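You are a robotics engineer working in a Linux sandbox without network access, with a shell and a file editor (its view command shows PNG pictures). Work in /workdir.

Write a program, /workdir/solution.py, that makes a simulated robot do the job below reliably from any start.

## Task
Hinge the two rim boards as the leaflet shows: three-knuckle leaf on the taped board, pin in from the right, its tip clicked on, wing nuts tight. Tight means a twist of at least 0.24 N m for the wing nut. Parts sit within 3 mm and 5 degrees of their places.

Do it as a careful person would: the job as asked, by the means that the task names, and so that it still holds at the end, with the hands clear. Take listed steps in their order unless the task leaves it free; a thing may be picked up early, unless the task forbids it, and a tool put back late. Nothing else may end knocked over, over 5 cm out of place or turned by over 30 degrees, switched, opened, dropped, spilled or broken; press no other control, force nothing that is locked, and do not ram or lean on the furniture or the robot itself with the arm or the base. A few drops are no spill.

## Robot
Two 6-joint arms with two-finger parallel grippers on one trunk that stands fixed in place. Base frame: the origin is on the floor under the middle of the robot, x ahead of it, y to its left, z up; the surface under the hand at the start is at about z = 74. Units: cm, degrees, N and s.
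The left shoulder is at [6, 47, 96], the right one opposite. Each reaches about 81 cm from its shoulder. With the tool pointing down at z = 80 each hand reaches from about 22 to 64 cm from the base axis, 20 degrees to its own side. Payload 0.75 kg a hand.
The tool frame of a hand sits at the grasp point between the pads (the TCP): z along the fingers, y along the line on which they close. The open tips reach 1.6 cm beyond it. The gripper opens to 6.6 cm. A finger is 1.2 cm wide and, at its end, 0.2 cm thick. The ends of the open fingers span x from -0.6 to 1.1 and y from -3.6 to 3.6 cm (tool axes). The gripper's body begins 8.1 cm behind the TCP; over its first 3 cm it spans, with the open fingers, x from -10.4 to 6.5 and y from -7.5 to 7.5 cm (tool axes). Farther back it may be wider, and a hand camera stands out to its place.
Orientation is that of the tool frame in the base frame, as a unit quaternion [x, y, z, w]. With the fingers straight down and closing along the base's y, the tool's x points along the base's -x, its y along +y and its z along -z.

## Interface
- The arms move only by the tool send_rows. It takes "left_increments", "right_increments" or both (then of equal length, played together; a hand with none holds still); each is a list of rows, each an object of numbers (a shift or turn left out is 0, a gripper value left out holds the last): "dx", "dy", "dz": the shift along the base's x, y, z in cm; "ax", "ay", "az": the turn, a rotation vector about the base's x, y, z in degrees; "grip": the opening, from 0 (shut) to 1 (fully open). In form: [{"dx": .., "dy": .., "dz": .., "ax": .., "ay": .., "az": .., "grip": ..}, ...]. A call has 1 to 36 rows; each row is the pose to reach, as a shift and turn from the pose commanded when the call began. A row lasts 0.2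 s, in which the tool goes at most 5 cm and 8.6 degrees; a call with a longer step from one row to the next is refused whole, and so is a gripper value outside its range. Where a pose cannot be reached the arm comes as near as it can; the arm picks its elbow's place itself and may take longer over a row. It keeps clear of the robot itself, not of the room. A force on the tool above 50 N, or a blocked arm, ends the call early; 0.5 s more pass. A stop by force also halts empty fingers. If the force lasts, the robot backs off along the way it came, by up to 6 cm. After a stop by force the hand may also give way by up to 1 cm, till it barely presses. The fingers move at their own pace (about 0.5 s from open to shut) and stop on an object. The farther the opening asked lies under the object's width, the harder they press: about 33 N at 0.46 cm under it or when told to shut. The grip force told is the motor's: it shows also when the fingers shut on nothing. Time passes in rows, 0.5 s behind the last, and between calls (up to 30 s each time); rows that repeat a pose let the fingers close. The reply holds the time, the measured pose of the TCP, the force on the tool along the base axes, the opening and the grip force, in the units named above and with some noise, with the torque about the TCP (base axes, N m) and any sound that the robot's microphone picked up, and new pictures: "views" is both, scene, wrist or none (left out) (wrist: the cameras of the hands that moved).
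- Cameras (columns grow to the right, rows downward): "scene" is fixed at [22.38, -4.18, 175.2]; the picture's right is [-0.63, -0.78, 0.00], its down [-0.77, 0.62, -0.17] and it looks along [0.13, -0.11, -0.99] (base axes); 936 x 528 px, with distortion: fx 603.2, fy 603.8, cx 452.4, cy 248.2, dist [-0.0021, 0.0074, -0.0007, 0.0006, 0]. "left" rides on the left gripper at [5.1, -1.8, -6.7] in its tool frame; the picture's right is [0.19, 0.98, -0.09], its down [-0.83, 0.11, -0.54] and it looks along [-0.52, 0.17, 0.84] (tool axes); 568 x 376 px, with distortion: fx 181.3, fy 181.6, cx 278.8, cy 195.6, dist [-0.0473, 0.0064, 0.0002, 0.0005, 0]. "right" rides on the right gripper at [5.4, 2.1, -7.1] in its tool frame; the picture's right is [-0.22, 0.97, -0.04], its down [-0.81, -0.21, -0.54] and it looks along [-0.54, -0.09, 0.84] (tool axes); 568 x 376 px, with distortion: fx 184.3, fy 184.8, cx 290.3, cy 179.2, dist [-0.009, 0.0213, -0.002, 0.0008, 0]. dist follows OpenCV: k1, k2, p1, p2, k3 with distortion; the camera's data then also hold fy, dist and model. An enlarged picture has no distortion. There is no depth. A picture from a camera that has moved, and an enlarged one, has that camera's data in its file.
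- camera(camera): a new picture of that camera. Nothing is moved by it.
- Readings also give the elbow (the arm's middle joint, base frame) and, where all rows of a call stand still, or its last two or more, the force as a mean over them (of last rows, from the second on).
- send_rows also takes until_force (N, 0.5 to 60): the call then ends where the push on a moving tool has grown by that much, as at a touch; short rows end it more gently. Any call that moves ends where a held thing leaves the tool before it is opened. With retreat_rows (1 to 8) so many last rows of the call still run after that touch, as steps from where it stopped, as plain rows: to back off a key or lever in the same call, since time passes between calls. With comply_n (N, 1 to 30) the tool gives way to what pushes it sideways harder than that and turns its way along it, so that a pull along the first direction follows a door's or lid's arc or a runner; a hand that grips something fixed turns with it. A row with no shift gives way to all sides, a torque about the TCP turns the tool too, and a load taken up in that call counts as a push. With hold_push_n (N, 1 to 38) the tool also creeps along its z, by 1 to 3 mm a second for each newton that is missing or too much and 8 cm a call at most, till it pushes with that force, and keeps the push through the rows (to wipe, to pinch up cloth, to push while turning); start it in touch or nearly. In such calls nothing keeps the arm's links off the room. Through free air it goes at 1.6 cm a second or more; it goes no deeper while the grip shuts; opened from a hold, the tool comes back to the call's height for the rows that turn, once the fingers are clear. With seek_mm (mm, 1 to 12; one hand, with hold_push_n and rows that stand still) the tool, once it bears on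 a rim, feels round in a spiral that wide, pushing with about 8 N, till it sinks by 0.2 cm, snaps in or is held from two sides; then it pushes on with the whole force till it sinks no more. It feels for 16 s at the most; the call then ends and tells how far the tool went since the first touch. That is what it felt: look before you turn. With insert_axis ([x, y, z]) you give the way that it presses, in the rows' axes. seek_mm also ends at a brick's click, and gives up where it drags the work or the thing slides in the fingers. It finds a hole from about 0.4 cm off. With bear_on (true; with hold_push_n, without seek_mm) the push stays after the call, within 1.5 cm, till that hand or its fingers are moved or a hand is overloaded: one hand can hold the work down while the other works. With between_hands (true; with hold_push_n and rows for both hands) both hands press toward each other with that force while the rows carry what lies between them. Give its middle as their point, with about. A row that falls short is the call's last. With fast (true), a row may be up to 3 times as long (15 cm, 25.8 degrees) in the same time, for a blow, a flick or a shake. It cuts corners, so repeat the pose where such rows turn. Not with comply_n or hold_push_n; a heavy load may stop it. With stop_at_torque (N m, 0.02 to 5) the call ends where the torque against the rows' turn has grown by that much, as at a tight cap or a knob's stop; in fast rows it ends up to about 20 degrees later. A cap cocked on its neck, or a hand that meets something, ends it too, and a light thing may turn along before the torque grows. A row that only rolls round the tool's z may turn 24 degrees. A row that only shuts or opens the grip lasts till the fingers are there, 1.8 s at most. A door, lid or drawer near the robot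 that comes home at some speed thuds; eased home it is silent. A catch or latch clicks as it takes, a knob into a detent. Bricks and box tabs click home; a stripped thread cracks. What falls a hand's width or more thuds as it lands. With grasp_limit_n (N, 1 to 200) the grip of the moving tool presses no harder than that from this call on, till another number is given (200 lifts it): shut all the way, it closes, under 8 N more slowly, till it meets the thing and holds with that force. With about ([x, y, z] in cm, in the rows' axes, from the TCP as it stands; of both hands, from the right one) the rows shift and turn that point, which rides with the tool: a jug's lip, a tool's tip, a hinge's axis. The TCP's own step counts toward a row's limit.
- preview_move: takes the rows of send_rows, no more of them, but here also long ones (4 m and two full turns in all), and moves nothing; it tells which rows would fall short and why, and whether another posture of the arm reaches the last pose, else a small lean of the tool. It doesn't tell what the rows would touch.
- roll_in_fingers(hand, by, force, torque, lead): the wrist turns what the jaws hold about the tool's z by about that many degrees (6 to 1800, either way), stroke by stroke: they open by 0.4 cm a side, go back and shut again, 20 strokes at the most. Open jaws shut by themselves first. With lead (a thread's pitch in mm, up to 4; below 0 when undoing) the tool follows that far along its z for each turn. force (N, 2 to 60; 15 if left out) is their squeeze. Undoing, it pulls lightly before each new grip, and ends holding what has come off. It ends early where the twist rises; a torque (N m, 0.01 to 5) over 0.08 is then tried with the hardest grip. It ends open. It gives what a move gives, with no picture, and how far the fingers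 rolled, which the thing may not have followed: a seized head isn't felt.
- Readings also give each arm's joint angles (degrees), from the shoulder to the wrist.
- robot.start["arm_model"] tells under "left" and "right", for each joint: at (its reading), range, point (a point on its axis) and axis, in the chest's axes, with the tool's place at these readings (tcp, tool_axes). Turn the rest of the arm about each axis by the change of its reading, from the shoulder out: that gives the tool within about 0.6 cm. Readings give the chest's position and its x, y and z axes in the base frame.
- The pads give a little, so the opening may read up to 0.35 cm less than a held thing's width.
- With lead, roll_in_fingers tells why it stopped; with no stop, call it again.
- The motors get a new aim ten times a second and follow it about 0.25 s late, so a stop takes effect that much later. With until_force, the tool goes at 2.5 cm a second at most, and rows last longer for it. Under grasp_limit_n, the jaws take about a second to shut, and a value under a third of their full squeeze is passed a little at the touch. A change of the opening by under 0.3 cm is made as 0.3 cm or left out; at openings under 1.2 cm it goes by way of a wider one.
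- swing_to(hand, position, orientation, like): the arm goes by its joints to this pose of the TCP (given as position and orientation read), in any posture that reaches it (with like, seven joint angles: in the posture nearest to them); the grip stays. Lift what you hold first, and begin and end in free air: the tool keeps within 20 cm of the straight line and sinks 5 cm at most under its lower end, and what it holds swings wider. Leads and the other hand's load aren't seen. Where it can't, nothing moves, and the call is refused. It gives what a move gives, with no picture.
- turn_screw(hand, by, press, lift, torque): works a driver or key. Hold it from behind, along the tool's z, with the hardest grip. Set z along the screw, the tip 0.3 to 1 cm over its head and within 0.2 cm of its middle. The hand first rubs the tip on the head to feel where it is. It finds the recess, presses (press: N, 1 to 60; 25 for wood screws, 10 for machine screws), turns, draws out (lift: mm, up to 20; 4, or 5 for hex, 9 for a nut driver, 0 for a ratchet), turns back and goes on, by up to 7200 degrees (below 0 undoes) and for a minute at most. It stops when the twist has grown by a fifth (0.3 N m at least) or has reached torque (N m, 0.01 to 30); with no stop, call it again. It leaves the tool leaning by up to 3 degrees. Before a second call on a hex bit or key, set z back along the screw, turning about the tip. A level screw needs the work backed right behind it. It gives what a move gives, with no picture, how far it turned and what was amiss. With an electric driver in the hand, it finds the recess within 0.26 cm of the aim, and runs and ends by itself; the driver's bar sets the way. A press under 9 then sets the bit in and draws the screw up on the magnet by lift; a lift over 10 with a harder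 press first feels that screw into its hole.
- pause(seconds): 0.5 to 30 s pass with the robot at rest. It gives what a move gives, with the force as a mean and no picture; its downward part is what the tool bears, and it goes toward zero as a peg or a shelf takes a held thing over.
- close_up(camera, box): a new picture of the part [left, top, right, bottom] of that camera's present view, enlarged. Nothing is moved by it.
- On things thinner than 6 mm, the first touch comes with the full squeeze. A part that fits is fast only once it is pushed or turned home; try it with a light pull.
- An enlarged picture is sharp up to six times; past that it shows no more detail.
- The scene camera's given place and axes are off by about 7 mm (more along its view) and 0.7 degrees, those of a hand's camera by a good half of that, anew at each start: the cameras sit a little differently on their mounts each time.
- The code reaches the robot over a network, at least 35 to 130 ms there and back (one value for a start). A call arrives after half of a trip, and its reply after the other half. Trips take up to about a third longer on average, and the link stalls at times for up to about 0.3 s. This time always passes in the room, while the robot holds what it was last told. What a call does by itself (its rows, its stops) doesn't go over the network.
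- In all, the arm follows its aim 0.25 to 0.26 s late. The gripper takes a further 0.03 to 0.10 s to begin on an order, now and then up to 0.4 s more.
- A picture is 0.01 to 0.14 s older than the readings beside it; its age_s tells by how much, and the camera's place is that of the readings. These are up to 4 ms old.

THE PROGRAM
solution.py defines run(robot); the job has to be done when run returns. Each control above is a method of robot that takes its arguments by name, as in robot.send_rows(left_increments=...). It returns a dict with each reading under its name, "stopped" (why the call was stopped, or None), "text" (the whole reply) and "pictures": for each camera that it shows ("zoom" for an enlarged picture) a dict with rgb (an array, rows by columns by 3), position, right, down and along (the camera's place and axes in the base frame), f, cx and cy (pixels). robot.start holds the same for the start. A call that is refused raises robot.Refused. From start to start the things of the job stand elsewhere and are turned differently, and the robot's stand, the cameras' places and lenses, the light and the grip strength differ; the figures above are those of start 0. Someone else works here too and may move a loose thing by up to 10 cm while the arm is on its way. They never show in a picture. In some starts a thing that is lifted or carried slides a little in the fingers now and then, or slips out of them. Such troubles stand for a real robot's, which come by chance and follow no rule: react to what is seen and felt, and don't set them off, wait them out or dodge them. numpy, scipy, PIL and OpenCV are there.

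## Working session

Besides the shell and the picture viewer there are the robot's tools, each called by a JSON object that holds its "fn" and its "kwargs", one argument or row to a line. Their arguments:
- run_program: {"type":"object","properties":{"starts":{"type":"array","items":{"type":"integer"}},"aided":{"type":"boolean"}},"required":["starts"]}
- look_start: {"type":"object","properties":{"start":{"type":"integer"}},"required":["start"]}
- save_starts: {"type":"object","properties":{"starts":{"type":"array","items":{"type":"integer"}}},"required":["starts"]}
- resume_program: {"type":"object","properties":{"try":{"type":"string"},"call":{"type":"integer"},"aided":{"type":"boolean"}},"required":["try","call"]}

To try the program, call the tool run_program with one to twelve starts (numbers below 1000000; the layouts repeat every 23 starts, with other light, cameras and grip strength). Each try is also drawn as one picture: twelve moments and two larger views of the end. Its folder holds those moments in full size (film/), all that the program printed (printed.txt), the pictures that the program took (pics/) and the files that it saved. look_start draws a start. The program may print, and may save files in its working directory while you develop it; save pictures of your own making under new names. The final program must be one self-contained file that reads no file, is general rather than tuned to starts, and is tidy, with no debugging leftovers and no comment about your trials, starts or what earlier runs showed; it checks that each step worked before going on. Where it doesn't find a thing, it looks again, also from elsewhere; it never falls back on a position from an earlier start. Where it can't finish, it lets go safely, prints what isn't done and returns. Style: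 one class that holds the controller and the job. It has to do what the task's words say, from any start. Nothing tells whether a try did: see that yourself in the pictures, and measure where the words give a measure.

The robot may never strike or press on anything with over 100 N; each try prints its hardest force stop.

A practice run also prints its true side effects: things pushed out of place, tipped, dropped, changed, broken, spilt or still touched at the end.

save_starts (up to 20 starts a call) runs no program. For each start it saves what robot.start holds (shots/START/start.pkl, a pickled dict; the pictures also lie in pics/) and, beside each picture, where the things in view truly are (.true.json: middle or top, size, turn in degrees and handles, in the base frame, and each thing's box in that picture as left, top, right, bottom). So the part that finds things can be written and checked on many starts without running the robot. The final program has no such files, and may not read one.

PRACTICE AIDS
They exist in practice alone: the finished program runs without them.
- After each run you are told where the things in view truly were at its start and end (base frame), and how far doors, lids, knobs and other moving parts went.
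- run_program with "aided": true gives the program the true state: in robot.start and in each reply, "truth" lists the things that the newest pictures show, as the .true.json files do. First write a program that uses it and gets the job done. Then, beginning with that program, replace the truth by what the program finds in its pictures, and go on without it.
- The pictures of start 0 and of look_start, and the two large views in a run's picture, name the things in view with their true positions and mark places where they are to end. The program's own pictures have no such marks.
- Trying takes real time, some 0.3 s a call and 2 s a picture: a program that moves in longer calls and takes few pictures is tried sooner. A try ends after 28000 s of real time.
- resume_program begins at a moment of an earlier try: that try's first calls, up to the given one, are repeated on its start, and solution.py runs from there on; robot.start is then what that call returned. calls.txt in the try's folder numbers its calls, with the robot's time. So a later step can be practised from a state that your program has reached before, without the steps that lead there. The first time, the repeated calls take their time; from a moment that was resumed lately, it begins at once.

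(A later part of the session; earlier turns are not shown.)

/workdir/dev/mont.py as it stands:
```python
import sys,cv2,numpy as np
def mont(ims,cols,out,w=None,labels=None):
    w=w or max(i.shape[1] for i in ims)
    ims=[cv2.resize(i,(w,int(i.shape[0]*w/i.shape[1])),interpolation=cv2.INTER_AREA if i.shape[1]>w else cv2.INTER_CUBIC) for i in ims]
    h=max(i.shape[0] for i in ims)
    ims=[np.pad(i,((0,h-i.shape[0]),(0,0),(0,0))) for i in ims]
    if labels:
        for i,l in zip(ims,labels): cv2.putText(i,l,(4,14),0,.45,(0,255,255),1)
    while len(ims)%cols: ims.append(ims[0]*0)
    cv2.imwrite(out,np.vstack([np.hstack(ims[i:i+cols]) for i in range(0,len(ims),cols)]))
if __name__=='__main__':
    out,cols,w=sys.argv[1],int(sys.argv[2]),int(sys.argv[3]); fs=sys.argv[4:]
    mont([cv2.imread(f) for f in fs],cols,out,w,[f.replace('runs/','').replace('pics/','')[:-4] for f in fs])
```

```bash
cd /workdir && cat src/55_locate.py src/60_plan.py src/70_handle.py src/90_job.py
```

```text
    # ------------------------------------------------------------ looking at the hinge

    def locate(self, arm, part, spots, spread, guesses=None):
        """Refit the boards or a part on them to pictures round (spot, radius) pairs."""
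        shape = self.shapes[part.kind]
        others = [(other.kind, other.pose) for other in self.fitted if other.pose is not part.pose]
        others += [(hand.load.kind, self.load_pose(hand)) for hand in self.arms if hand.load]
        extent = norm(np.ptp(corners_of(shape), axis=0))
        shots = [(self.photo(arm, spot, radius), int(150 * max(extent / radius, 1.5)))
                 for spot, radius in spots]
        for view, _ in shots:
            view.blockers += [(self.shapes[kind], inv(view.pose) @ pose, 0.04) for kind, pose in others]
        fits = []
        for guess in guesses or [part.pose]:
            items = [(view, shape, lambda x, back=inv(view.pose): back @ nudged(guess, x), count)
                     for view, count in shots]
            change, _, support = fit_edges(items, spread, (16, 10, 6, 4, 4, 4))
            fits.append((nudged(guess, change), support.max()))
        pose, support = max(fits, key=lambda fit: fit[1]); log('locate', part.kind, gap(part.pose, pose), support); [show(i[0], [(shape, pose)], 'loc') for i in items]  # DEV
        return max(fits, key=lambda fit: fit[1])

    def locate_board(self, arm, *spots):
        board = SimpleNamespace(kind="board", pose=self.board)
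        return self.locate(arm, board, [(self.board[:3, 3], 13), *spots], (0.15, 0.15, 0.1, 0.3, 0.3, 0.5))[0]

    def axis_end(self, leaf, side):
        """The left (1) or right (-1) end of a leaf's hinge axis, z pointing into the knuckles."""
        return leaf @ shift(0, side * HINGE_END * self.size, AXIS_HEIGHT * self.size) @ turn(x=90 * side)

    def sight_hinge(self, arm, side):
        leaf = self.fitted[0]
        spots = [(self.middle("leaf3", leaf.pose), 6), (self.axis_end(leaf.pose, side)[:3, 3], 2.5)]
        end = self.axis_end(self.locate(arm, leaf, spots, (0.15, 0.15, 0.1, 0.3, 0.3, 1))[0], side)
        end[:3, :3] = self.axis_end(self.board, side)[:3, :3]
        return end

    def locate_cap(self, arm, part):
        """Find the pin's head or its tip anywhere near its end of the hinge; False if not seen."""
        end = self.axis_end(self.fitted[0].pose, 1 if part.kind == "tip" else -1)
        pose, support = self.locate(
            arm, SimpleNamespace(kind="tip", pose=part.pose), [(apply(end, (0, 0, -1.4)), 3)],
            (0.15, 0.2, 0.08, 2, 2, 3), [end @ shift(z=-out) for out in np.arange(0, 2.3, 0.2)])
        if support > 0.45:
            part.pose = pose
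        return support > 0.45

    def locate_nut(self, arm, nut):
        """Find how a nut on its stud is turned; gives its height over the boards, if it is there."""
        guesses = [nut.pose @ turn(z=yaw) for yaw in range(0, 180, 15)]
        pose, support = self.locate(arm, nut, [(self.middle("nut", nut.pose), 2.6)],
                                    (0.15, 0.15, 0.2, 2, 2, 10), guesses)
        if support < 0.4 or norm((pose - nut.pose)[:2, 3]) > 0.5 or angle(pose[:3, 2], UP) > 10:
            return None
        nut.pose = shift(*pose[:2, 3], nut.pose[2, 3]) @ turn(z=heading(pose[:, 0]))
        return pose[2, 3] - self.board[2, 3]

    # ------------------------------------------------------------ planning

    def pose_costs(self, arm, poses, widths, away):
        """How awkward tool poses are, if the hand comes from away; infinite if impossible."""
        costs = np.full(poses.shape[:-2], np.inf)
        live = poses[..., 2, 2] < -0.3
        poses, widths = poses[live], np.broadcast_to(widths, live.shape)[live]
        q, q_away = (inverse(arm.shoulder, shift(*offset) @ poses) - arm.errors[:6]
                     for offset in ((0, 0, 0), away))
        room = np.minimum(joint_room(q), joint_room(q_away))
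        reached = (room > 0) & (np.abs(q - q_away).max(axis=1) < 70)
        live[live] = reached
        poses = poses[reached]
        fingers, body = (apply(poses, points) for points in hand_points(widths[reached]))
        touch = (fingers[..., 2] - lookup(self.heights, fingers)).min(axis=1)
        clear = (body[..., 2] - lookup(self.ceiling, body)).min(axis=1)
        costs[live] = np.where((touch > -0.06) & (clear > 0), 8 / (room[reached] + 3)
                               + 0.5 / (np.abs(clear) + 0.5) + 2 * (1 + poses[:, 2, 2]), np.inf)
        return costs

    def grip_costs(self, kind, places, away, margin):
        """For each place of a part, arm and grip: the least cost, and which spin has it."""
        grips = grips_for(kind, self.size)
        poses = places[:, None, None] @ spins(kind)[:, None] @ grips.poses
        widths = np.minimum(grips.widths + margin, OPEN)
        costs = np.stack([self.pose_costs(arm, poses, widths, away) for arm in self.arms], axis=1)
        return costs.min(axis=2) + grips.costs / 2, costs.argmin(axis=2)

    def stops(self, part):
        """Free places where a part can be put down to be taken anew."""
        x, y, _ = np.moveaxis(apply(inv(self.board), GRID), 2, 0)
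        free = (self.heights < self.table + 0.1) & (x > -21) & (x < 8) & (y > -23) & (y < 26)
        room = cv2.distanceTransform(np.uint8(free), cv2.DIST_L2, 5) * CELL
        spots = []
        for wish in ((34, 0), (36, -14), (36, 14), (30, -24), (44, -20), (40, 0), (42, 20)):
            merit = np.minimum(room, 6) - 0.25 * norm(GRID[..., :2] - wish, axis=2) - 99 * (room < 2.6)
            for spot in spots:
                merit -= 99 * (norm(GRID[..., :2] - spot[:2], axis=2) < 4)
            if merit.max() > -50:
                spots.append(GRID.reshape(-1, 3)[merit.argmax()] + UP * self.table)
        if part.kind.startswith("leaf"):
            spots.append(apply(part.pose, (2.2 * self.size, 0, 0)))
        places = np.array([shift(*spot) @ turn(z=yaw) @ stance for spot in spots
                           for stance in stances(part.kind, self.size)[:1 + (part.kind == "nut")]
                           for yaw in range(0, 360, 15)]).reshape(-1, 4, 4)
        if part.kind == "nut":
            places = np.vstack([places, [self.board @ shift(-8 * self.size, y) @ turn(z=yaw)
                                         for y in (-3, 3) for yaw in range(0, 360, 15)]])
        corners = corners_of(self.shapes[part.kind])
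        hull = box(*np.linspace(corners.min(axis=0), corners.max(axis=0), 7).T)
        points = apply(places, hull)
        under = lookup(grown(self.heights, 0.6), points).max(axis=1)
        return places[under < np.maximum(points[..., 2].min(axis=1), self.table) + 0.5]

    def plan(self, part, seats, away, penalty):
        """The first move of the cheapest way to a seat: arm, grip, width, and stop if any."""
        self.chart(without=part)
        kind, grips = part.kind, grips_for(part.kind, self.size)
        (here,), (spin,) = self.grip_costs(kind, part.pose[None], 3 * UP, 0.7)
        final = np.max([self.grip_costs(kind, stage, away, 0.4)[0] for stage in seats], 0).min(axis=0)
        final += [[penalty(arm, grip) for grip in grips.poses] for arm in self.arms]
        total, drops = (here + final)[None], [None]
        if total.min() > REGRIP:
            stops = self.stops(part)
            retake = self.grip_costs(kind, stops, 3 * UP, 1.4)[0]
            rocks = (0, -10, 10, -20, 20) if kind in ("nut", "tip") else (0,)
            drops = np.array([stops @ turn(y=rock) for rock in rocks])
            lowest = apply(drops, corners_of(self.shapes[kind]))[..., 2].min(axis=-1)
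            drops[..., 2, 3] += lowest[0] - lowest
            leave = np.array([self.grip_costs(kind, places, 3 * UP, 1.4)[0] + REGRIP + (rock / 20) ** 2
                              for places, rock in zip(drops, rocks)])
            rest = final
            for _ in range(3):
                onward = leave + (retake + rest).min(axis=(1, 2))[:, None, None]
                rest = np.minimum(final, onward.min(axis=(0, 1), initial=np.inf))
            total = np.concatenate([total, here + onward.reshape(-1, *here.shape)])
            drops = [None, *drops.reshape(-1, 4, 4)]
        stop, hand, grip = np.unravel_index(total.argmin(), total.shape)
        return SimpleNamespace(cost=total.min(), arm=self.arms[hand], stop=drops[stop],
                               grip=spins(kind)[spin[hand, grip]] @ grips.poses[grip],
                               width=grips.widths[grip])

    # ------------------------------------------------------------ taking and putting down

    def load_pose(self, arm):
        return self.tool(arm) @ arm.load.hold

    def rise(self, arm, height=3.0, **options):
        self.glide(arm, shift(z=height) @ self.tool(arm), 0.25, **options)

    def lower(self, arm, goal, point=FINGER_END, within=0.07):
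        """Come straight down to a pose, with a stop just above it to correct the aim."""
        self.glide(arm, shift(z=0.7) @ goal, 0.25)
        self.settle(arm, apply(goal, point) + 0.7 * UP, point, (within, within, 0.3), 5)
        self.glide(arm, goal, 0.08)

    def check_load(self, arm):
        """Measure how the load sits in the fingers; False if it is not there."""
        load = arm.load
        shape = self.shapes[load.kind]
        if self.width(arm) < 0.12:
            return False
        extent = norm(np.ptp(corners_of(shape), axis=0)) / 2
        pose = self.load_pose(arm)
        view = self.photo(arm, self.middle(load.kind, pose), extent + 0.3)
        pivot = self.tool(arm) @ shift(*FINGER_END - 0.3 * UP)
        best = (pose, None, 0)
        rolls = (0, 18, -18) if load.kind == "nut" else (0,)
        for slid, turned, roll in product((0, 0.25, -0.25), (0, 7, -7, 15, -15), rolls):
            guess = pivot @ shift(z=slid) @ turn(y=turned) @ inv(pivot) @ pose @ turn(z=roll)
            best = max(best, self.refit([view], shape, guess, [0.1] * 3 + [3] * 3,
                                        (24, 16, 10, 6, 4, 4, 4)), key=lambda fit: fit[2])
            if best[2] > 0.7:
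                break
        log('load', load.kind, self.width(arm), best[2], gap(load.hold, inv(self.tool(arm)) @ best[0])); show(view, [(shape, best[0])], 'load')  # DEV
        if best[2] > 0.4:
            load.hold = inv(self.tool(arm)) @ best[0]
        return best[2] > 0.4

    def pick(self, move, part):
        arm = move.arm
        opening = min(move.width + 1.0, OPEN)
        self.park(self.other(arm))
        self.travel(arm, shift(z=3) @ part.pose @ move.grip, grip=OPEN)
        before = part.pose
        if not self.sight(arm, part, 0.8) or norm(gap(before, part.pose) / ([1] * 3 + [12] * 3)) > 1:
            return False
        goal = part.pose @ move.grip
        self.grip(arm, opening)
        self.lower(arm, goal)
        self.settle(arm, apply(goal, FINGER_END), within=(0.1, 0.1, 0.08), tries=4)
        log('at grip', gap(goal @ shift(*FINGER_END), self.tool(arm) @ shift(*FINGER_END)))  # DEV
        self.grip(arm, 0)
        hold = inv(self.tool(arm)) @ part.pose
        hold[1, 3] -= apply(hold @ move.grip, FINGER_END)[1]
        arm.load = SimpleNamespace(kind=part.kind, hold=hold, width=move.width)
        self.loose = [other for other in self.loose if other is not part]
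        self.rise(arm)
        if self.check_load(arm):
            return True
        log('LOST AT PICK')  # DEV
        self.unload(arm)
        self.loose.insert(0, part)
        return False

    def let_go(self, arm, margin=1.0):
        """Open the fingers gently; the part as it was held last."""
        part = SimpleNamespace(kind=arm.load.kind, pose=self.load_pose(arm), score=1)
        width, arm.load = self.width(arm), None
        self.grip(arm, width + 0.1)
        self.grip(arm, width + margin)
        return part

    def put_down(self, arm, stop):
        goal = stop @ inv(arm.load.hold)
        if not self.travel(arm, shift(z=3) @ goal) and self.width(arm) < 0.12:
            arm.load = None
            return self.survey(close=False)
        self.lower(arm, shift(z=-0.1) @ goal, within=0.3)
        log('at drop', gap(stop, self.load_pose(arm)))  # DEV
        self.loose.insert(0, self.let_go(arm, 1.3))
        self.rise(arm)
        self.chart()

    def fetch(self, kind, seats, away, penalty):
        """Get a part into a hand, held so that it can go to one of the seats; gives the arm."""
        for _ in range(14):
            part = self.find(kind)
            middle = self.middle(kind, part.pose)
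            arms = sorted(self.arms, key=lambda arm: norm(middle - arm.shoulder) + 12 * arm.parked)
            if not any(self.look_at(arm, middle, 8) and self.sight(arm, part, 1.5) for arm in arms):
                log('GHOST', kind, middle)  # DEV
                self.ghosts.append((kind, middle))
                self.survey(close=False)
                continue
            move = self.plan(part, seats, away, penalty)
            log('plan', kind, move.cost, move.arm.name, move.width, angle((part.pose @ move.grip)[:3, 2], -UP), None if move.stop is None else (move.stop[:3, 3], round(angle(move.stop[:3, 2], UP)), round(angle((move.stop @ move.grip)[:3, 2], -UP))))  # DEV
            if np.isinf(move.cost):
                raise RuntimeError(f"there is no way to take the {NAMES[kind]}")
            if self.pick(move, part):
                if move.stop is None:
                    return move.arm
                self.put_down(move.arm, move.stop)
        raise RuntimeError(f"the {NAMES[kind]} could not be picked up")

    def present(self, arm, seats, away):
        """Carry the load to the seat that suits the arm best, stopping short by away."""
        self.chart()
        poses = shift(z=0.12) @ seats[:, :, None] @ spins(arm.load.kind) @ inv(arm.load.hold)
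        costs = self.pose_costs(arm, poses, self.width(arm), away).max(axis=0)
        return np.isfinite(costs.min()) and self.travel(
            arm, shift(*away) @ poses[0].reshape(-1, 4, 4)[costs.argmin()])

    def aligned(self, arm, seat):
        """The tool pose that brings a round load to a seat with the least turn."""
        pose = self.load_pose(arm)
        pose = turn(*np.degrees(np.cross(pose[:3, 2], seat[:3, 2]))) @ pose
        pose[:3, 3] = seat[:3, 3]
        return pose @ inv(arm.load.hold)

    def unload(self, arm):
        """Put what the hand may still hold down on a free place."""
        if arm.load and self.width(arm) > 0.12:
            self.chart()
            stops = self.stops(SimpleNamespace(kind=arm.load.kind, pose=self.load_pose(arm)))
            costs = self.pose_costs(arm, shift(z=0.5) @ stops @ inv(arm.load.hold), OPEN, 3 * UP)
            if np.isfinite(costs).any():
                self.put_down(arm, stops[costs.argmin()])
            else:
                self.creep(arm, self.tool(arm)[:3, 3] - 15 * UP, np.zeros(3), -UP, step=0.25)
                self.let_go(arm)
                self.rise(arm)
        arm.load = None

    def deliver(self, kind, seats, away, offer, penalty=lambda arm, grip: 0):
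        """Fetch a part and offer it to its seat until it goes on; gives the arm that holds it.

        Each column of seats is one way to fit it: the poses that it has to pass through.
        """
        for _ in range(5):
            arm = self.fetch(kind, np.array(seats), away, penalty)
            for _ in range(4):
                if not (self.present(arm, np.array(seats), away) and self.check_load(arm)):
                    break
                if offer(arm):
                    return arm
                log('OFFER FAILED', kind)  # DEV
            log('UNLOAD', kind)  # DEV
            self.unload(arm)
            self.survey(close=False)
        raise RuntimeError(f"the {NAMES[kind]} does not go on")

    # ------------------------------------------------------------ the whole job

    def agenda(self):
        """The steps in the leaflet's order; each gives True once it is seen to be done."""
        steps = [("three-knuckle leaf on the taped board", lambda: self.fit_leaf("leaf3")),
                 ("two-knuckle leaf on the other board", lambda: self.fit_leaf("leaf2")),
                 ("pin in from the right", self.fit_pin), ("tip clicked on", self.fit_tip)]
        for (row, x), (hand, y) in product((("far", STUD_X), ("near", -STUD_X)),
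                                           (("left", STUD_Y), ("right", -STUD_Y))):
            steps.append((f"{row} {hand} wing nut tight", lambda x=x, y=y: self.fit_nut(x, y)))
        return steps

    def prepare(self):
        self.find_board()
        self.calibrate()
        self.align_scene()
        self.survey(close=False)

    def assemble(self):
        for name, step in self.agenda()[len(self.fitted):]:
            if not any(step() for _ in range(4)):
                raise RuntimeError(f"four attempts failed at: {name}")
            self.done += 1
            checkpoint(f's{self.done}')  # DEV

    def run(self):
        try:
            if self.table is None:  # DEV
                self.prepare(); checkpoint('s0')  # DEV
            self.assemble()
        except (RuntimeError, self.robot.Refused) as error:
            traceback.print_exc(file=sys.stdout)  # DEV
            print(f"Stopped: {error}.")
            print("Not done:", "; ".join(name for name, _ in self.agenda()[self.done:]))
        for arm in self.arms:
            try:
                self.unload(arm)
                self.park(arm)
            except (RuntimeError, self.robot.Refused) as error:
                print(f"The {arm.name} hand could not be taken clear: {error}.")
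```

```bash
cd /workdir && cat src/80_fit.py dev/wrap.py dev/lib.py dev/ed.py
```

```text
    # ------------------------------------------------------------ the leaves

    def offer_leaf(self, arm, place, rest):
        """Lower the held leaf over its two studs; True if both have entered their holes."""
        top = STUD_HEIGHT * self.size
        holes = self.size * box([STUD_X], (-STUD_Y, STUD_Y), [0])
        board = self.locate_board(arm)
        goal = board @ place @ inv(arm.load.hold)
        point = apply(arm.load.hold, holes.mean(axis=0))
        self.glide(arm, shift(z=2.2) @ goal, 0.1)
        self.creep(arm, apply(goal, point) + rest * UP, point, -UP, top - 0.3 - rest)
        if self.check_load(arm):
            if apply(inv(board) @ self.load_pose(arm), holes)[:, 2].max() < top - 0.2:
                return True
        self.rise(arm, 2)
        return False

    def fit_leaf(self, kind):
        """The two-knuckle leaf is let go above its seat, where the fingers meet the other one."""
        place, rest = (turn(), 0.1) if kind == "leaf3" else (turn(z=180), 0.5 * self.size)
        seat = self.board @ place
        arm = self.deliver(kind, [[shift(z=rest + 0.1) @ seat]], (3.1 - rest) * UP,
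                           lambda arm: self.offer_leaf(arm, place, rest),
                           lambda arm, grip: 1.5 * (grip[0, 0] > 0.5))
        leaf = self.let_go(arm, 0.6)
        self.rise(arm)
        self.grip(arm, OPEN)
        leaf.pose, support = self.locate(arm, leaf, [(self.middle(kind, seat), 6)],
                                         (0.15, 0.15, 0.15, 3, 3, 2), [seat, leaf.pose])
        if support > 0.45 and norm(gap(seat, leaf.pose) / [0.5, 0.5, 0.35, 4, 4, 4]) < 1:
            self.fitted.append(leaf)
            return True
        self.loose.insert(0, leaf)
        return False

    # ------------------------------------------------------------ the pin and its tip

    def offer_pin(self, arm):
        """Feed the held pin through the knuckles; it is drawn back if it does not go home."""
        length = PIN_LENGTH * self.size
        end = self.sight_hinge(arm, -1)
        mouth, way = end[:3, 3], end[:3, 2]
        goal, point = self.aligned(arm, end), apply(arm.load.hold, (0, 0, length))
        for lead in (2.4, 1.3):
            self.glide(arm, shift(*-(length + lead) * way) @ goal, 0.1)
        if self.creep(arm, mouth + way, point, way, give=0.8) < 0.2:
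            for aside in ((0, 0), (0, 0.1), (0, -0.1), (0.12, 0), (-0.12, 0)):
                short = self.creep(arm, apply(end, (*aside, length)), point, way, step=0.35, give=1.3)
                log('pin short', short)  # DEV
                if short < 0.3 and self.width(arm) > 0.12:
                    return True
                self.creep(arm, mouth + (length - short - 0.8) * way, point, -way, step=0.3, give=1.5)
        self.creep(arm, mouth - 1.5 * way, point, -way, step=0.4, give=2.5)
        return False

    def fit_pin(self):
        seat = self.axis_end(self.board, -1)
        away = UP - (PIN_LENGTH * self.size + 2.4) * seat[:3, 2]
        arm = self.deliver("pin", [[shift(z=-0.3) @ seat]], away, self.offer_pin,
                           lambda arm, grip: 2 * (grip[2, 0] > 0) + 2 * abs(grip[2, 2] - 0.4))
        pin = self.let_go(arm, 0.6)
        self.rise(arm)
        self.grip(arm, OPEN)
        if self.locate_cap(arm, pin):
            self.fitted.append(pin)
            return True
        return False

    def offer_tip(self, arm):
        """Slip the held tip over the pin's point; a free right hand backs the pin's head."""
        if arm is self.left and self.right.bearing is None:
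            self.bear_on(self.right, self.fitted[2])
        end = self.sight_hinge(arm, 1)
        mouth, way = end[:3, 3], end[:3, 2]
        goal = self.aligned(arm, end)
        for lead in (3.2, 2.2):
            self.glide(arm, shift(*-lead * way) @ goal, 0.1)
        short = self.creep(arm, mouth - 0.1 * way, arm.load.hold[:3, 3], way, give=0.9)
        log('tip short', short)  # DEV
        if short < 0.8 * self.size and self.width(arm) > 0.12:
            return True
        self.glide(arm, shift(*-3.2 * way) @ goal, 0.1)
        return False

    def bear_on(self, arm, part):
        """Bring the shut fingers up against the outer end of the pin's head or of its tip."""
        poses, costs = push_poses()
        end = self.axis_end(self.fitted[0].pose, arm.side) @ shift(z=-CAP_LENGTH * self.size)
        ready = end @ shift(z=-0.8) @ poses
        own_side = arm.side * apply(inv(self.board) @ ready, hand_points(0)[1])[..., 1]
        self.chart(without=part)
        costs = costs + self.pose_costs(arm, shift(z=-0.15) @ ready, 0, 3 * UP)
        costs[own_side.min(axis=1) < 2] = np.inf
        if np.isinf(costs.min()):
            raise RuntimeError(f"the {arm.name} hand does not reach the end of the pin")
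        push = poses[costs.argmin()]
        log('bear', arm.name, costs.min(), inv(push)[:3, 3], inv(push)[:3, 2])  # DEV
        self.chart()
        self.travel(arm, shift(z=3) @ ready[costs.argmin()], grip=OPEN)
        lead = 0.7 if self.locate_cap(arm, part) else 2.2
        x, y, out = apply(inv(end) @ part.pose, (0, 0, -CAP_LENGTH * self.size))
        arm.bearing = inv(push)[:3, 3]
        self.grip(arm, 0)
        self.lower(arm, end @ shift(x, y, out - lead) @ push, arm.bearing, 0.1)
        self.creep(arm, apply(end, (x, y, 0.15)), arm.bearing, end[:3, 2])

    def withdraw(self, arm):
        """Take a hand that bears on an end of the pin away from it."""
        if arm.bearing is not None:
            arm.bearing = None
            self.glide(arm, shift(*0.6 * arm.side * self.board[:3, 1]) @ self.tool(arm), 0.1)
            self.rise(arm)
            self.grip(arm, OPEN)

    def squeeze(self):
        """Press head and tip together between the hands, ever harder; True once they snap."""
        across = self.board[:3, 1]
        ways = np.array([-arm.side * across for arm in self.arms])
        gains = []
        for arm in self.arms:
            self.take_aim(arm)
            slopes = jacobian(arm.shoulder, self.joints(arm) + arm.errors[:6], arm.bearing)
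            gains.append(np.degrees(slopes[:3]) / 100 / STIFFNESS)

        def places():
            return np.array([apply(self.tool(arm), arm.bearing) for arm in self.arms])

        def press(forces, rows):
            paths = [np.linspace(arm.aim, arm.aim + force @ gain, rows + 1)[1:]
                     for arm, force, gain in zip(self.arms, forces, gains)]
            return self.play(list(zip(self.arms, paths)))

        start, total, self.heard = places(), 0 * ways, ""
        for _ in range(20):
            drift = places() - start
            log('squeeze', total @ across, *drift @ self.board[:3, :3], *[(np.array(self.state[h + '_force']) @ self.board[:3, :3]).round() for h in HANDS])  # DEV
            drift -= np.outer(drift @ across, across)
            if "snap" in self.heard or norm(drift, axis=1).max() > 0.6:
                break
            more = 2 * ways - 5 * drift
            total += more
            if not press(more, 2):
                return "snap" in self.heard
        press(-total, 10)
        return "snap" in self.heard

    def fit_tip(self):
        seat, pin = self.axis_end(self.board, 1), self.fitted[2]
        arm = self.deliver("tip", [[shift(z=-0.3) @ seat]], UP - 3.2 * seat[:3, 2], self.offer_tip,
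                           lambda arm, grip: 3 if arm is self.right else 30 * max(0, 0.45 - grip[2, 2]))
        snapped = False
        if arm is self.left:
            arm.bearing = arm.load.hold[:3, 3]
            snapped = self.squeeze()
            arm.bearing = None
        tip = self.let_go(arm, 0.6)
        self.rise(arm)
        self.grip(arm, OPEN)
        self.withdraw(self.right)
        self.fitted.append(tip)
        for _ in range(3):
            if snapped or not self.locate_cap(arm, tip):
                break
            self.park(self.right)
            self.bear_on(self.left, tip)
            self.bear_on(self.right, pin)
            snapped, arm = self.squeeze(), self.left
            self.withdraw(self.left)
            self.withdraw(self.right)
            if self.locate_cap(self.left, tip) and self.locate_cap(self.right, pin):
                log('ends', norm((tip.pose - pin.pose)[:3, 3]) - 2 * HINGE_END * self.size)  # DEV
                snapped |= norm((tip.pose - pin.pose)[:3, 3]) < 2 * HINGE_END * self.size + 0.2
        if not snapped:
            self.loose.insert(0, self.fitted.pop())
        return snapped

    # ------------------------------------------------------------ the wing nuts

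    def offer_nut(self, arm, stud):
        """Set the held nut on a stud and start its thread; True if it then bears a pull."""
        top = self.locate_board(arm, (apply(self.board, stud), 2.5)) @ shift(*stud)
        hold, goal = arm.load.hold, self.aligned(arm, top)
        self.glide(arm, shift(z=1) @ goal, 0.1)
        self.creep(arm, top[:3, 3] - 0.25 * UP, hold[:3, 3], -UP, give=0.35)
        seat = goal @ hold
        seat[2, 3] = self.load_pose(arm)[2, 3]
        log('nut on', (self.load_pose(arm) - top)[:3, 3])  # DEV
        poses = np.array([shift(z=-0.15) @ seat @ turn(z=-yaw) @ inv(hold) for yaw in range(0, 91, 5)])
        usable = np.cumprod(np.isfinite(self.pose_costs(arm, shift(z=0.4) @ poses, NUT_SPAN, UP))) > 0
        if usable.any():
            self.follow(arm, [self.solve(arm, pose) for pose in poses[usable]], 0.6)
        rest = self.tool(arm)
        self.glide(arm, shift(z=0.45) @ rest, 0.05)
        log('nut pull', usable.sum() * 5, (self.load_pose(arm) - top)[:3, 3], self.tool(arm)[2, 3] - rest[2, 3])  # DEV
        if self.tool(arm)[2, 3] < rest[2, 3] + 0.15:
            self.follow(arm, [self.joints(arm)])
            return True
        self.rise(arm, 1.5)
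        return False

    def fork_for(self, nut):
        """The arm that comes most upright over a nut, and its tool's pose about the nut's seat."""
        for tilt, arm in product(range(0, 37, 2), sorted(self.arms, key=lambda arm: arm.parked)):
            height = 1.05 * self.size + 0.009 * tilt
            pose = pointing(height * UP, heading(nut.pose[:3, 3] - arm.shoulder), tilt) @ shift(z=-1.07)
            poses = np.array([shift(*nut.pose[:3, 3] + lift * UP) @ pose for lift in (-1, 2)])
            if joint_room(inverse(arm.shoulder, poses) - arm.errors[:6]).min() > 4 + 4 * arm.parked:
                log('fork', arm.name, tilt)  # DEV
                return arm, pose
        raise RuntimeError("a wing nut is out of reach for turning")

    def roll(self, arm, to, rate=22, **options):
        """Turn the wrist alone, by at most rate degrees a row."""
        self.take_aim(arm)
        by = to - arm.aim[5]
        path = list(np.linspace(arm.aim, arm.aim + by * ROLL, int(abs(by) / rate) + 2)[1:])
        return self.play([(arm, path + path[-1:])], **options)

    def twist(self, arm):
        """Turn the wrist on in small steps; True once the nut withstands the full twist."""
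        self.take_aim(arm)
        for _ in range(16):
            if arm.aim[5] > JOINT_HIGH[5] or not self.roll(arm, arm.aim[5] + 1.2):
                break
            torque = -self.tool(arm)[:3, 2] @ self.state[arm.name + "_torque"]
            log('  twist', self.joints(arm)[5], arm.aim[5] - self.joints(arm)[5], torque)  # DEV
            if torque > TIGHT:
                return True
        return False

    def drive_nut(self, nut):
        """Run a started nut down by half turns, with the fingers astride it; True when tight."""
        arm, pose = self.fork_for(nut)
        seated = self.board[2, 3] + PLATE * self.size

        def move(*lifts):
            route = np.array([self.solve(arm, shift(*nut.pose[:3, 3] + lift * UP) @ pose) for lift in lifts])
            route[:, 5] = self.joints(arm)[5]
            self.follow(arm, route, 0.15, grip=FORK * self.size)
            return self.tool(arm)[2, 3] - self.true_pose(arm, route[-1])[2, 3]

        self.park(self.other(arm))
        self.travel(arm, shift(*nut.pose[:3, 3] + 2.4 * UP) @ pose, grip=OPEN)
        smooth, total = False, 0
        for stroke in range(26):
            if (not smooth or stroke % 4 == 1) and self.locate_nut(arm, nut) is None:
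                return False
            wings = self.joints(arm)[5] + heading(nut.pose[:3, 1] @ self.tool(arm)[:3, :3])
            start = wrapped(wings + 75, 180) - 75
            self.roll(arm, start, grip=FORK * self.size)
            smooth, tight = move(1.4, 1, 0.6, 0.3, 0) < 0.45, False
            if smooth:
                free = (nut.pose[2, 3] - seated - 0.17) / PITCH * 360
                smooth = self.roll(arm, 158, 15 if free > 158 - start - FORK_PLAY else 3, stop_at_torque=0.2)
                tight = not smooth and self.twist(arm)
                turned = max(0, self.joints(arm)[5] - start - FORK_PLAY)
                total += turned; log('stroke', stroke, smooth, round(start), round(total), nut.pose[2, 3] - seated, -self.tool(arm)[:3, 2] @ self.state[arm.name + "_torque"])  # DEV
                nut.pose = nut.pose @ turn(z=-turned)
                nut.pose[2, 3] = max(seated, nut.pose[2, 3] - PITCH * turned / 360)
                self.roll(arm, start + turned)
            move(0.7, 1.4, 2)
            if tight:
                height = self.locate_nut(arm, nut)
                log('tight at', height)  # DEV
                if height is not None and height < PLATE * self.size + 0.3:
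                    return True
        raise RuntimeError("a wing nut does not run down its stud")

    def fit_nut(self, x, y):
        stud = self.size * np.array([x, y, STUD_HEIGHT])
        seats = [[self.board @ shift(*stud) @ turn(z=yaw - turned) for yaw in range(0, 360, 15)]
                 for turned in (0, 50)]
        arm = self.deliver("nut", seats, 2 * UP, lambda arm: self.offer_nut(arm, stud))
        nut = self.let_go(arm)
        nut.pose = shift(*apply(self.board, stud)) @ turn(z=heading(nut.pose[:, 0]))
        self.rise(arm)
        self.fitted.append(nut)
        self.chart()
        if self.drive_nut(nut):
            return True
        self.fitted.pop()
        self.survey(close=False)
        return False


# ======== development wrapper
import pickle, sys, time, os, traceback, copy
np.set_printoptions(precision=2,suppress=True,linewidth=200)
class Rec:
    def __init__(s,robot,n=0):
        s._r=robot; s.start=robot.start; s.Refused=robot.Refused; s.n=n; s.calls=[]
    def __getattr__(s,name):
        def f(**kw):
            try: o=getattr(s._r,name)(**kw)
            except s.Refused as e: print('  REFUSED',name,e); raise
            s.n+=1; s.calls.append((s.n,name,kw,{k:v for k,v in o.items() if k!='pictures'}))
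            if o.get('truth'): s.truth=o['truth']
            ex=[l for l in o['text'].split('\n') if not l.startswith(('left_','right_','chest','t:','left joints','right joints','taken','stops so far')) and 'times; it has' not in l and 'mean' not in l]
            if ex: print(f'  #{s.n}',ex)
            return o
        return f
def log(*a): print(f'#{JOB.robot.n}',*[round(float(x),3) if isinstance(x,(float,np.floating)) else x for x in a])
_photo=StageHinge.photo
def photo(self,arm,target,radius):
    v=_photo(self,arm,target,radius); v.n=self.robot.n; v.cam=arm.name if arm else 'scene'
    os.makedirs('v',exist_ok=True)
    pickle.dump(dict(vars(v),rgb=cv2.imencode('.jpg',v.rgb.astype('u1'),[1,97,cv2.IMWRITE_JPEG_SAMPLING_FACTOR,cv2.IMWRITE_JPEG_SAMPLING_FACTOR_444])[1],tools=[self.tool(a) for a in self.arms],widths=[self.width(a) for a in self.arms],board=self.board,size=self.size),open(f'v/{v.n:04d}.pkl','wb'))
    return v
StageHinge.photo=photo
def show(view,items,tag=''):
    im=np.clip(view.rgb[:,:,::-1]*1.25,0,255).astype('u1').copy()
    for sh,T in items:
        T=inv(view.pose)@T; p,_=outline(view,sh,T,500)
        for u in project(view,apply(T,p)): im[int(round(u[1])),int(round(u[0]))]=(0,255,0)
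    os.makedirs('o',exist_ok=True); cv2.imwrite(f'o/{view.n:04d}_{tag}.jpg',im)
def checkpoint(tag):
    d={k:v for k,v in vars(JOB).items() if k!='robot'}
    pickle.dump((JOB.robot.n,d),open(f'ck_{tag}.pkl','wb')); log('CHECKPOINT',tag,'t',JOB.state['t'],'real',round(time.time()-T0))
def begin(robot,resume=None):
    global JOB,T0
    T0=time.time(); sys.stdout=open('out.txt','w',buffering=1)
    if resume:
        n,d=pickle.load(open('/workdir/runs/'+resume,'rb')); JOB=StageHinge.__new__(StageHinge); vars(JOB).update(d); JOB.robot=Rec(robot,n); JOB.resize(JOB.size)
    else: JOB=StageHinge(Rec(robot))
    return JOB
def upgrade(j):
    j.table=j.board[2,3]-3.7*j.size; j.loose,j.fitted,j.ghosts=[],[],[]; j.bare=np.zeros(GRID.shape[:2],bool); j.heights=j.ceiling=np.full(GRID.shape[:2],85.0,np.float32)
def tr(name,near):
    c=[t for t in JOB.robot.truth if name in t['name']] if isinstance(JOB.robot.truth,list) else JOB.robot.truth
    t=min(c,key=lambda t:norm(np.array(t['centre'])-near)) if c else None
    return t and (t['centre'],t['yaw'],t['tilt'],t['foot_top_z'])
def st(a,tag=''):
    j=JOB; T=inv(j.board)@j.tool(a); log(tag,'tool',T[:3,3],'load',apply(T,a.load.hold[:3,3]) if a.load else '','F',np.array(j.state[a.name+'_force']),np.array(j.state[a.name+'_torque']),'w',j.width(a))
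_play=StageHinge.play
def play(self,moves,grip=None,**o):
    r=_play(self,moves,grip,**o)
    with open('lags.txt','a') as f:
        for a,_ in moves:
            if a.aim is not None: print(self.robot.n,a.side,*a.aim,*self.joints(a),*self.state[a.name+'_force'],*self.state[a.name+'_torque'],file=f)
    return r
StageHinge.play=play
def go(robot,ck=None):
    j=begin(robot,ck)
    if ck and 'ck_cal' in ck: upgrade(j)
    j.heard=''; j.done=len(j.fitted)
    for a in j.arms: a.bearing=None
    try:
        if ck and 'ck_cal' in ck: j.align_scene(); j.survey(False); checkpoint('s0')
        j.run()
    except Exception: traceback.print_exc(file=sys.stdout)
    log('END',j.done,'t',j.state['t'],'real',round(time.time()-T0))
import glob,pickle,sys,time
open('/tmp/all.py','w').write(''.join(open(_f).read() for _f in sorted(glob.glob('/workdir/src/*.py')))); exec(compile(open('/tmp/all.py').read(),'/tmp/all.py','exec'))
from mont import mont
np.set_printoptions(precision=2,suppress=True,linewidth=200)
def draw(view,items,gain=1.3,n=500):
    im=np.clip(view.rgb[:,:,::-1]*gain,0,255).astype('u1').copy()
    for sh,T in items:
        p,_=outline(view,sh,T,n)
        for u in project(view,apply(T,p)): im[int(round(u[1])),int(round(u[0]))]=(0,255,0)
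    return im
def zooms(run): 
    L=pickle.load(open(f'/workdir/runs/{run}/log.pkl','rb')); return L[0],[o for o in L if 'zoom' in o.get('pictures',{})]
def scale(s): return np.diag([s,s,s,1.])
def reading(o,h):
    T=np.eye(4); T[:3,3]=o[h+'_position']; T[:3,:3]=Rotation.from_quat(o[h+'_orientation']).as_matrix(); return T
def fit_shape(bodies,th0,sth,items,spread,reaches):
    """bodies(th)->(list of vertex arrays, marks); items (view, place(x), idx, count)"""
    n=len(th0); sp=np.r_[sth,spread]; x=np.zeros(len(sp))
    for reach in reaches:
        th=th0+x[:n]*sth; b,m=bodies(th); sh=make_shape(1,b,m); allv=lambda t:np.vstack(sum(map(list,bodies(t)),[]))
        Vx=allv(th); dV=np.array([(allv(th+1e-3*sth*e)-Vx)/1e-3 for e in np.eye(n)])
        E=[];k=0
        for bb in b:
            s=ConvexHull(bb).simplices+k; E+=[s[:,:2],s[:,1:],s[:,::2]]; k+=len(bb)
        for mm in m: E.append(np.c_[np.arange(len(mm)-1),np.arange(1,len(mm))]+k); k+=len(mm)
        E=np.unique(np.sort(np.vstack(E)),axis=0); A=Vx[E[:,0]]; D=Vx[E[:,1]]-A
        Js,Os,Ss=[],[],[]
        for v,place,idx,count in items:
            xs=x[n:]*spread; T=place(xs); P,N=outline(v,sh,T,count)
            if len(P)<3: continue
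            t=np.clip(((P[:,None]-A)*D).sum(2)/(D*D).sum(1),0,1); e=norm(P[:,None]-A-t[...,None]*D,axis=2).argmin(1); t=t[np.arange(len(P)),e][:,None]
            px=project(v,apply(T,P)); J=np.zeros((len(P),len(x)))
            for j in range(n): J[:,j]=((project(v,apply(T,P+1e-3*(dV[j][E[e,0]]*(1-t)+dV[j][E[e,1]]*t)))-px)*N).sum(1)/1e-3
            for j in idx:
                y=xs.copy(); y[j]+=1e-3*spread[j]; J[:,n+j]=((project(v,apply(place(y),P))-px)*N).sum(1)/1e-3
            o,s=edges_across(v,px,N,int(reach)+3); Js.append(J);Os.append(o);Ss.append(s)
        J,O,S=map(np.vstack,(Js,Os,Ss)); r=np.arange(len(J)); step=0*x
        for w in reach*np.array([.7,.5,.4,.33]):
            vo=S/(1+((O-(J@step)[:,None])/w)**2)**2; b=vo.argmax(1); W=vo[r,b]/(1+.3*reach)**2
            H=J.T@(W[:,None]*J)+np.eye(len(x)); step=np.linalg.solve(H,J.T@(W*O[r,b])-x)
        x+=step
    return th0+x[:n]*sth,np.sqrt(np.diag(inv(H)))[:n]*sth,x[n:]*spread

def load(f):
    d=pickle.load(open(f,'rb')); d['rgb']=np.float32(cv2.imdecode(d['rgb'],1)); return SimpleNamespace(**d)
def truth(start):
    T={};N={'three':'leaf3','two-k':'leaf2','ball-':'pin','pin t':'tip','wing ':'nut'}
    for l in open('/workdir/dev/all.txt').read().split('-- ')[1+start%23].split('\n')[1:]:
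        l=l.strip()
        if l[:5] in N: T.setdefault(N[l[:5]],[]).append(np.array(l.split('|')[0].split()[-3:],float))
    return T
def job(run,tag='cal'):
    n,d=pickle.load(open(f'/workdir/runs/{run}/ck_{tag}.pkl','rb')); j=StageHinge.__new__(StageHinge); vars(j).update(d); j.resize(j.size); return j
def log(*a): print(*a)
def show(*a): pass
def sub(f,a,b,n=1):
    f='/workdir/src/'+f; s=open(f).read(); assert a in s,(f,a); open(f,'w').write(s.replace(a,b,n))
def redef(f,name,text,ind='    '):
    import re
    f='/workdir/src/'+f; s=open(f).read(); m=re.search(r'^(%s@staticmethod\n)?%sdef %s\(.*?(?=^\n+(%s|)(def |@static|# ---)|\Z)'%(ind,ind,name,ind),s,re.S|re.M); assert m,name
    open(f,'w').write(s[:m.start()]+text.lstrip('\n')+s[m.end():])
```

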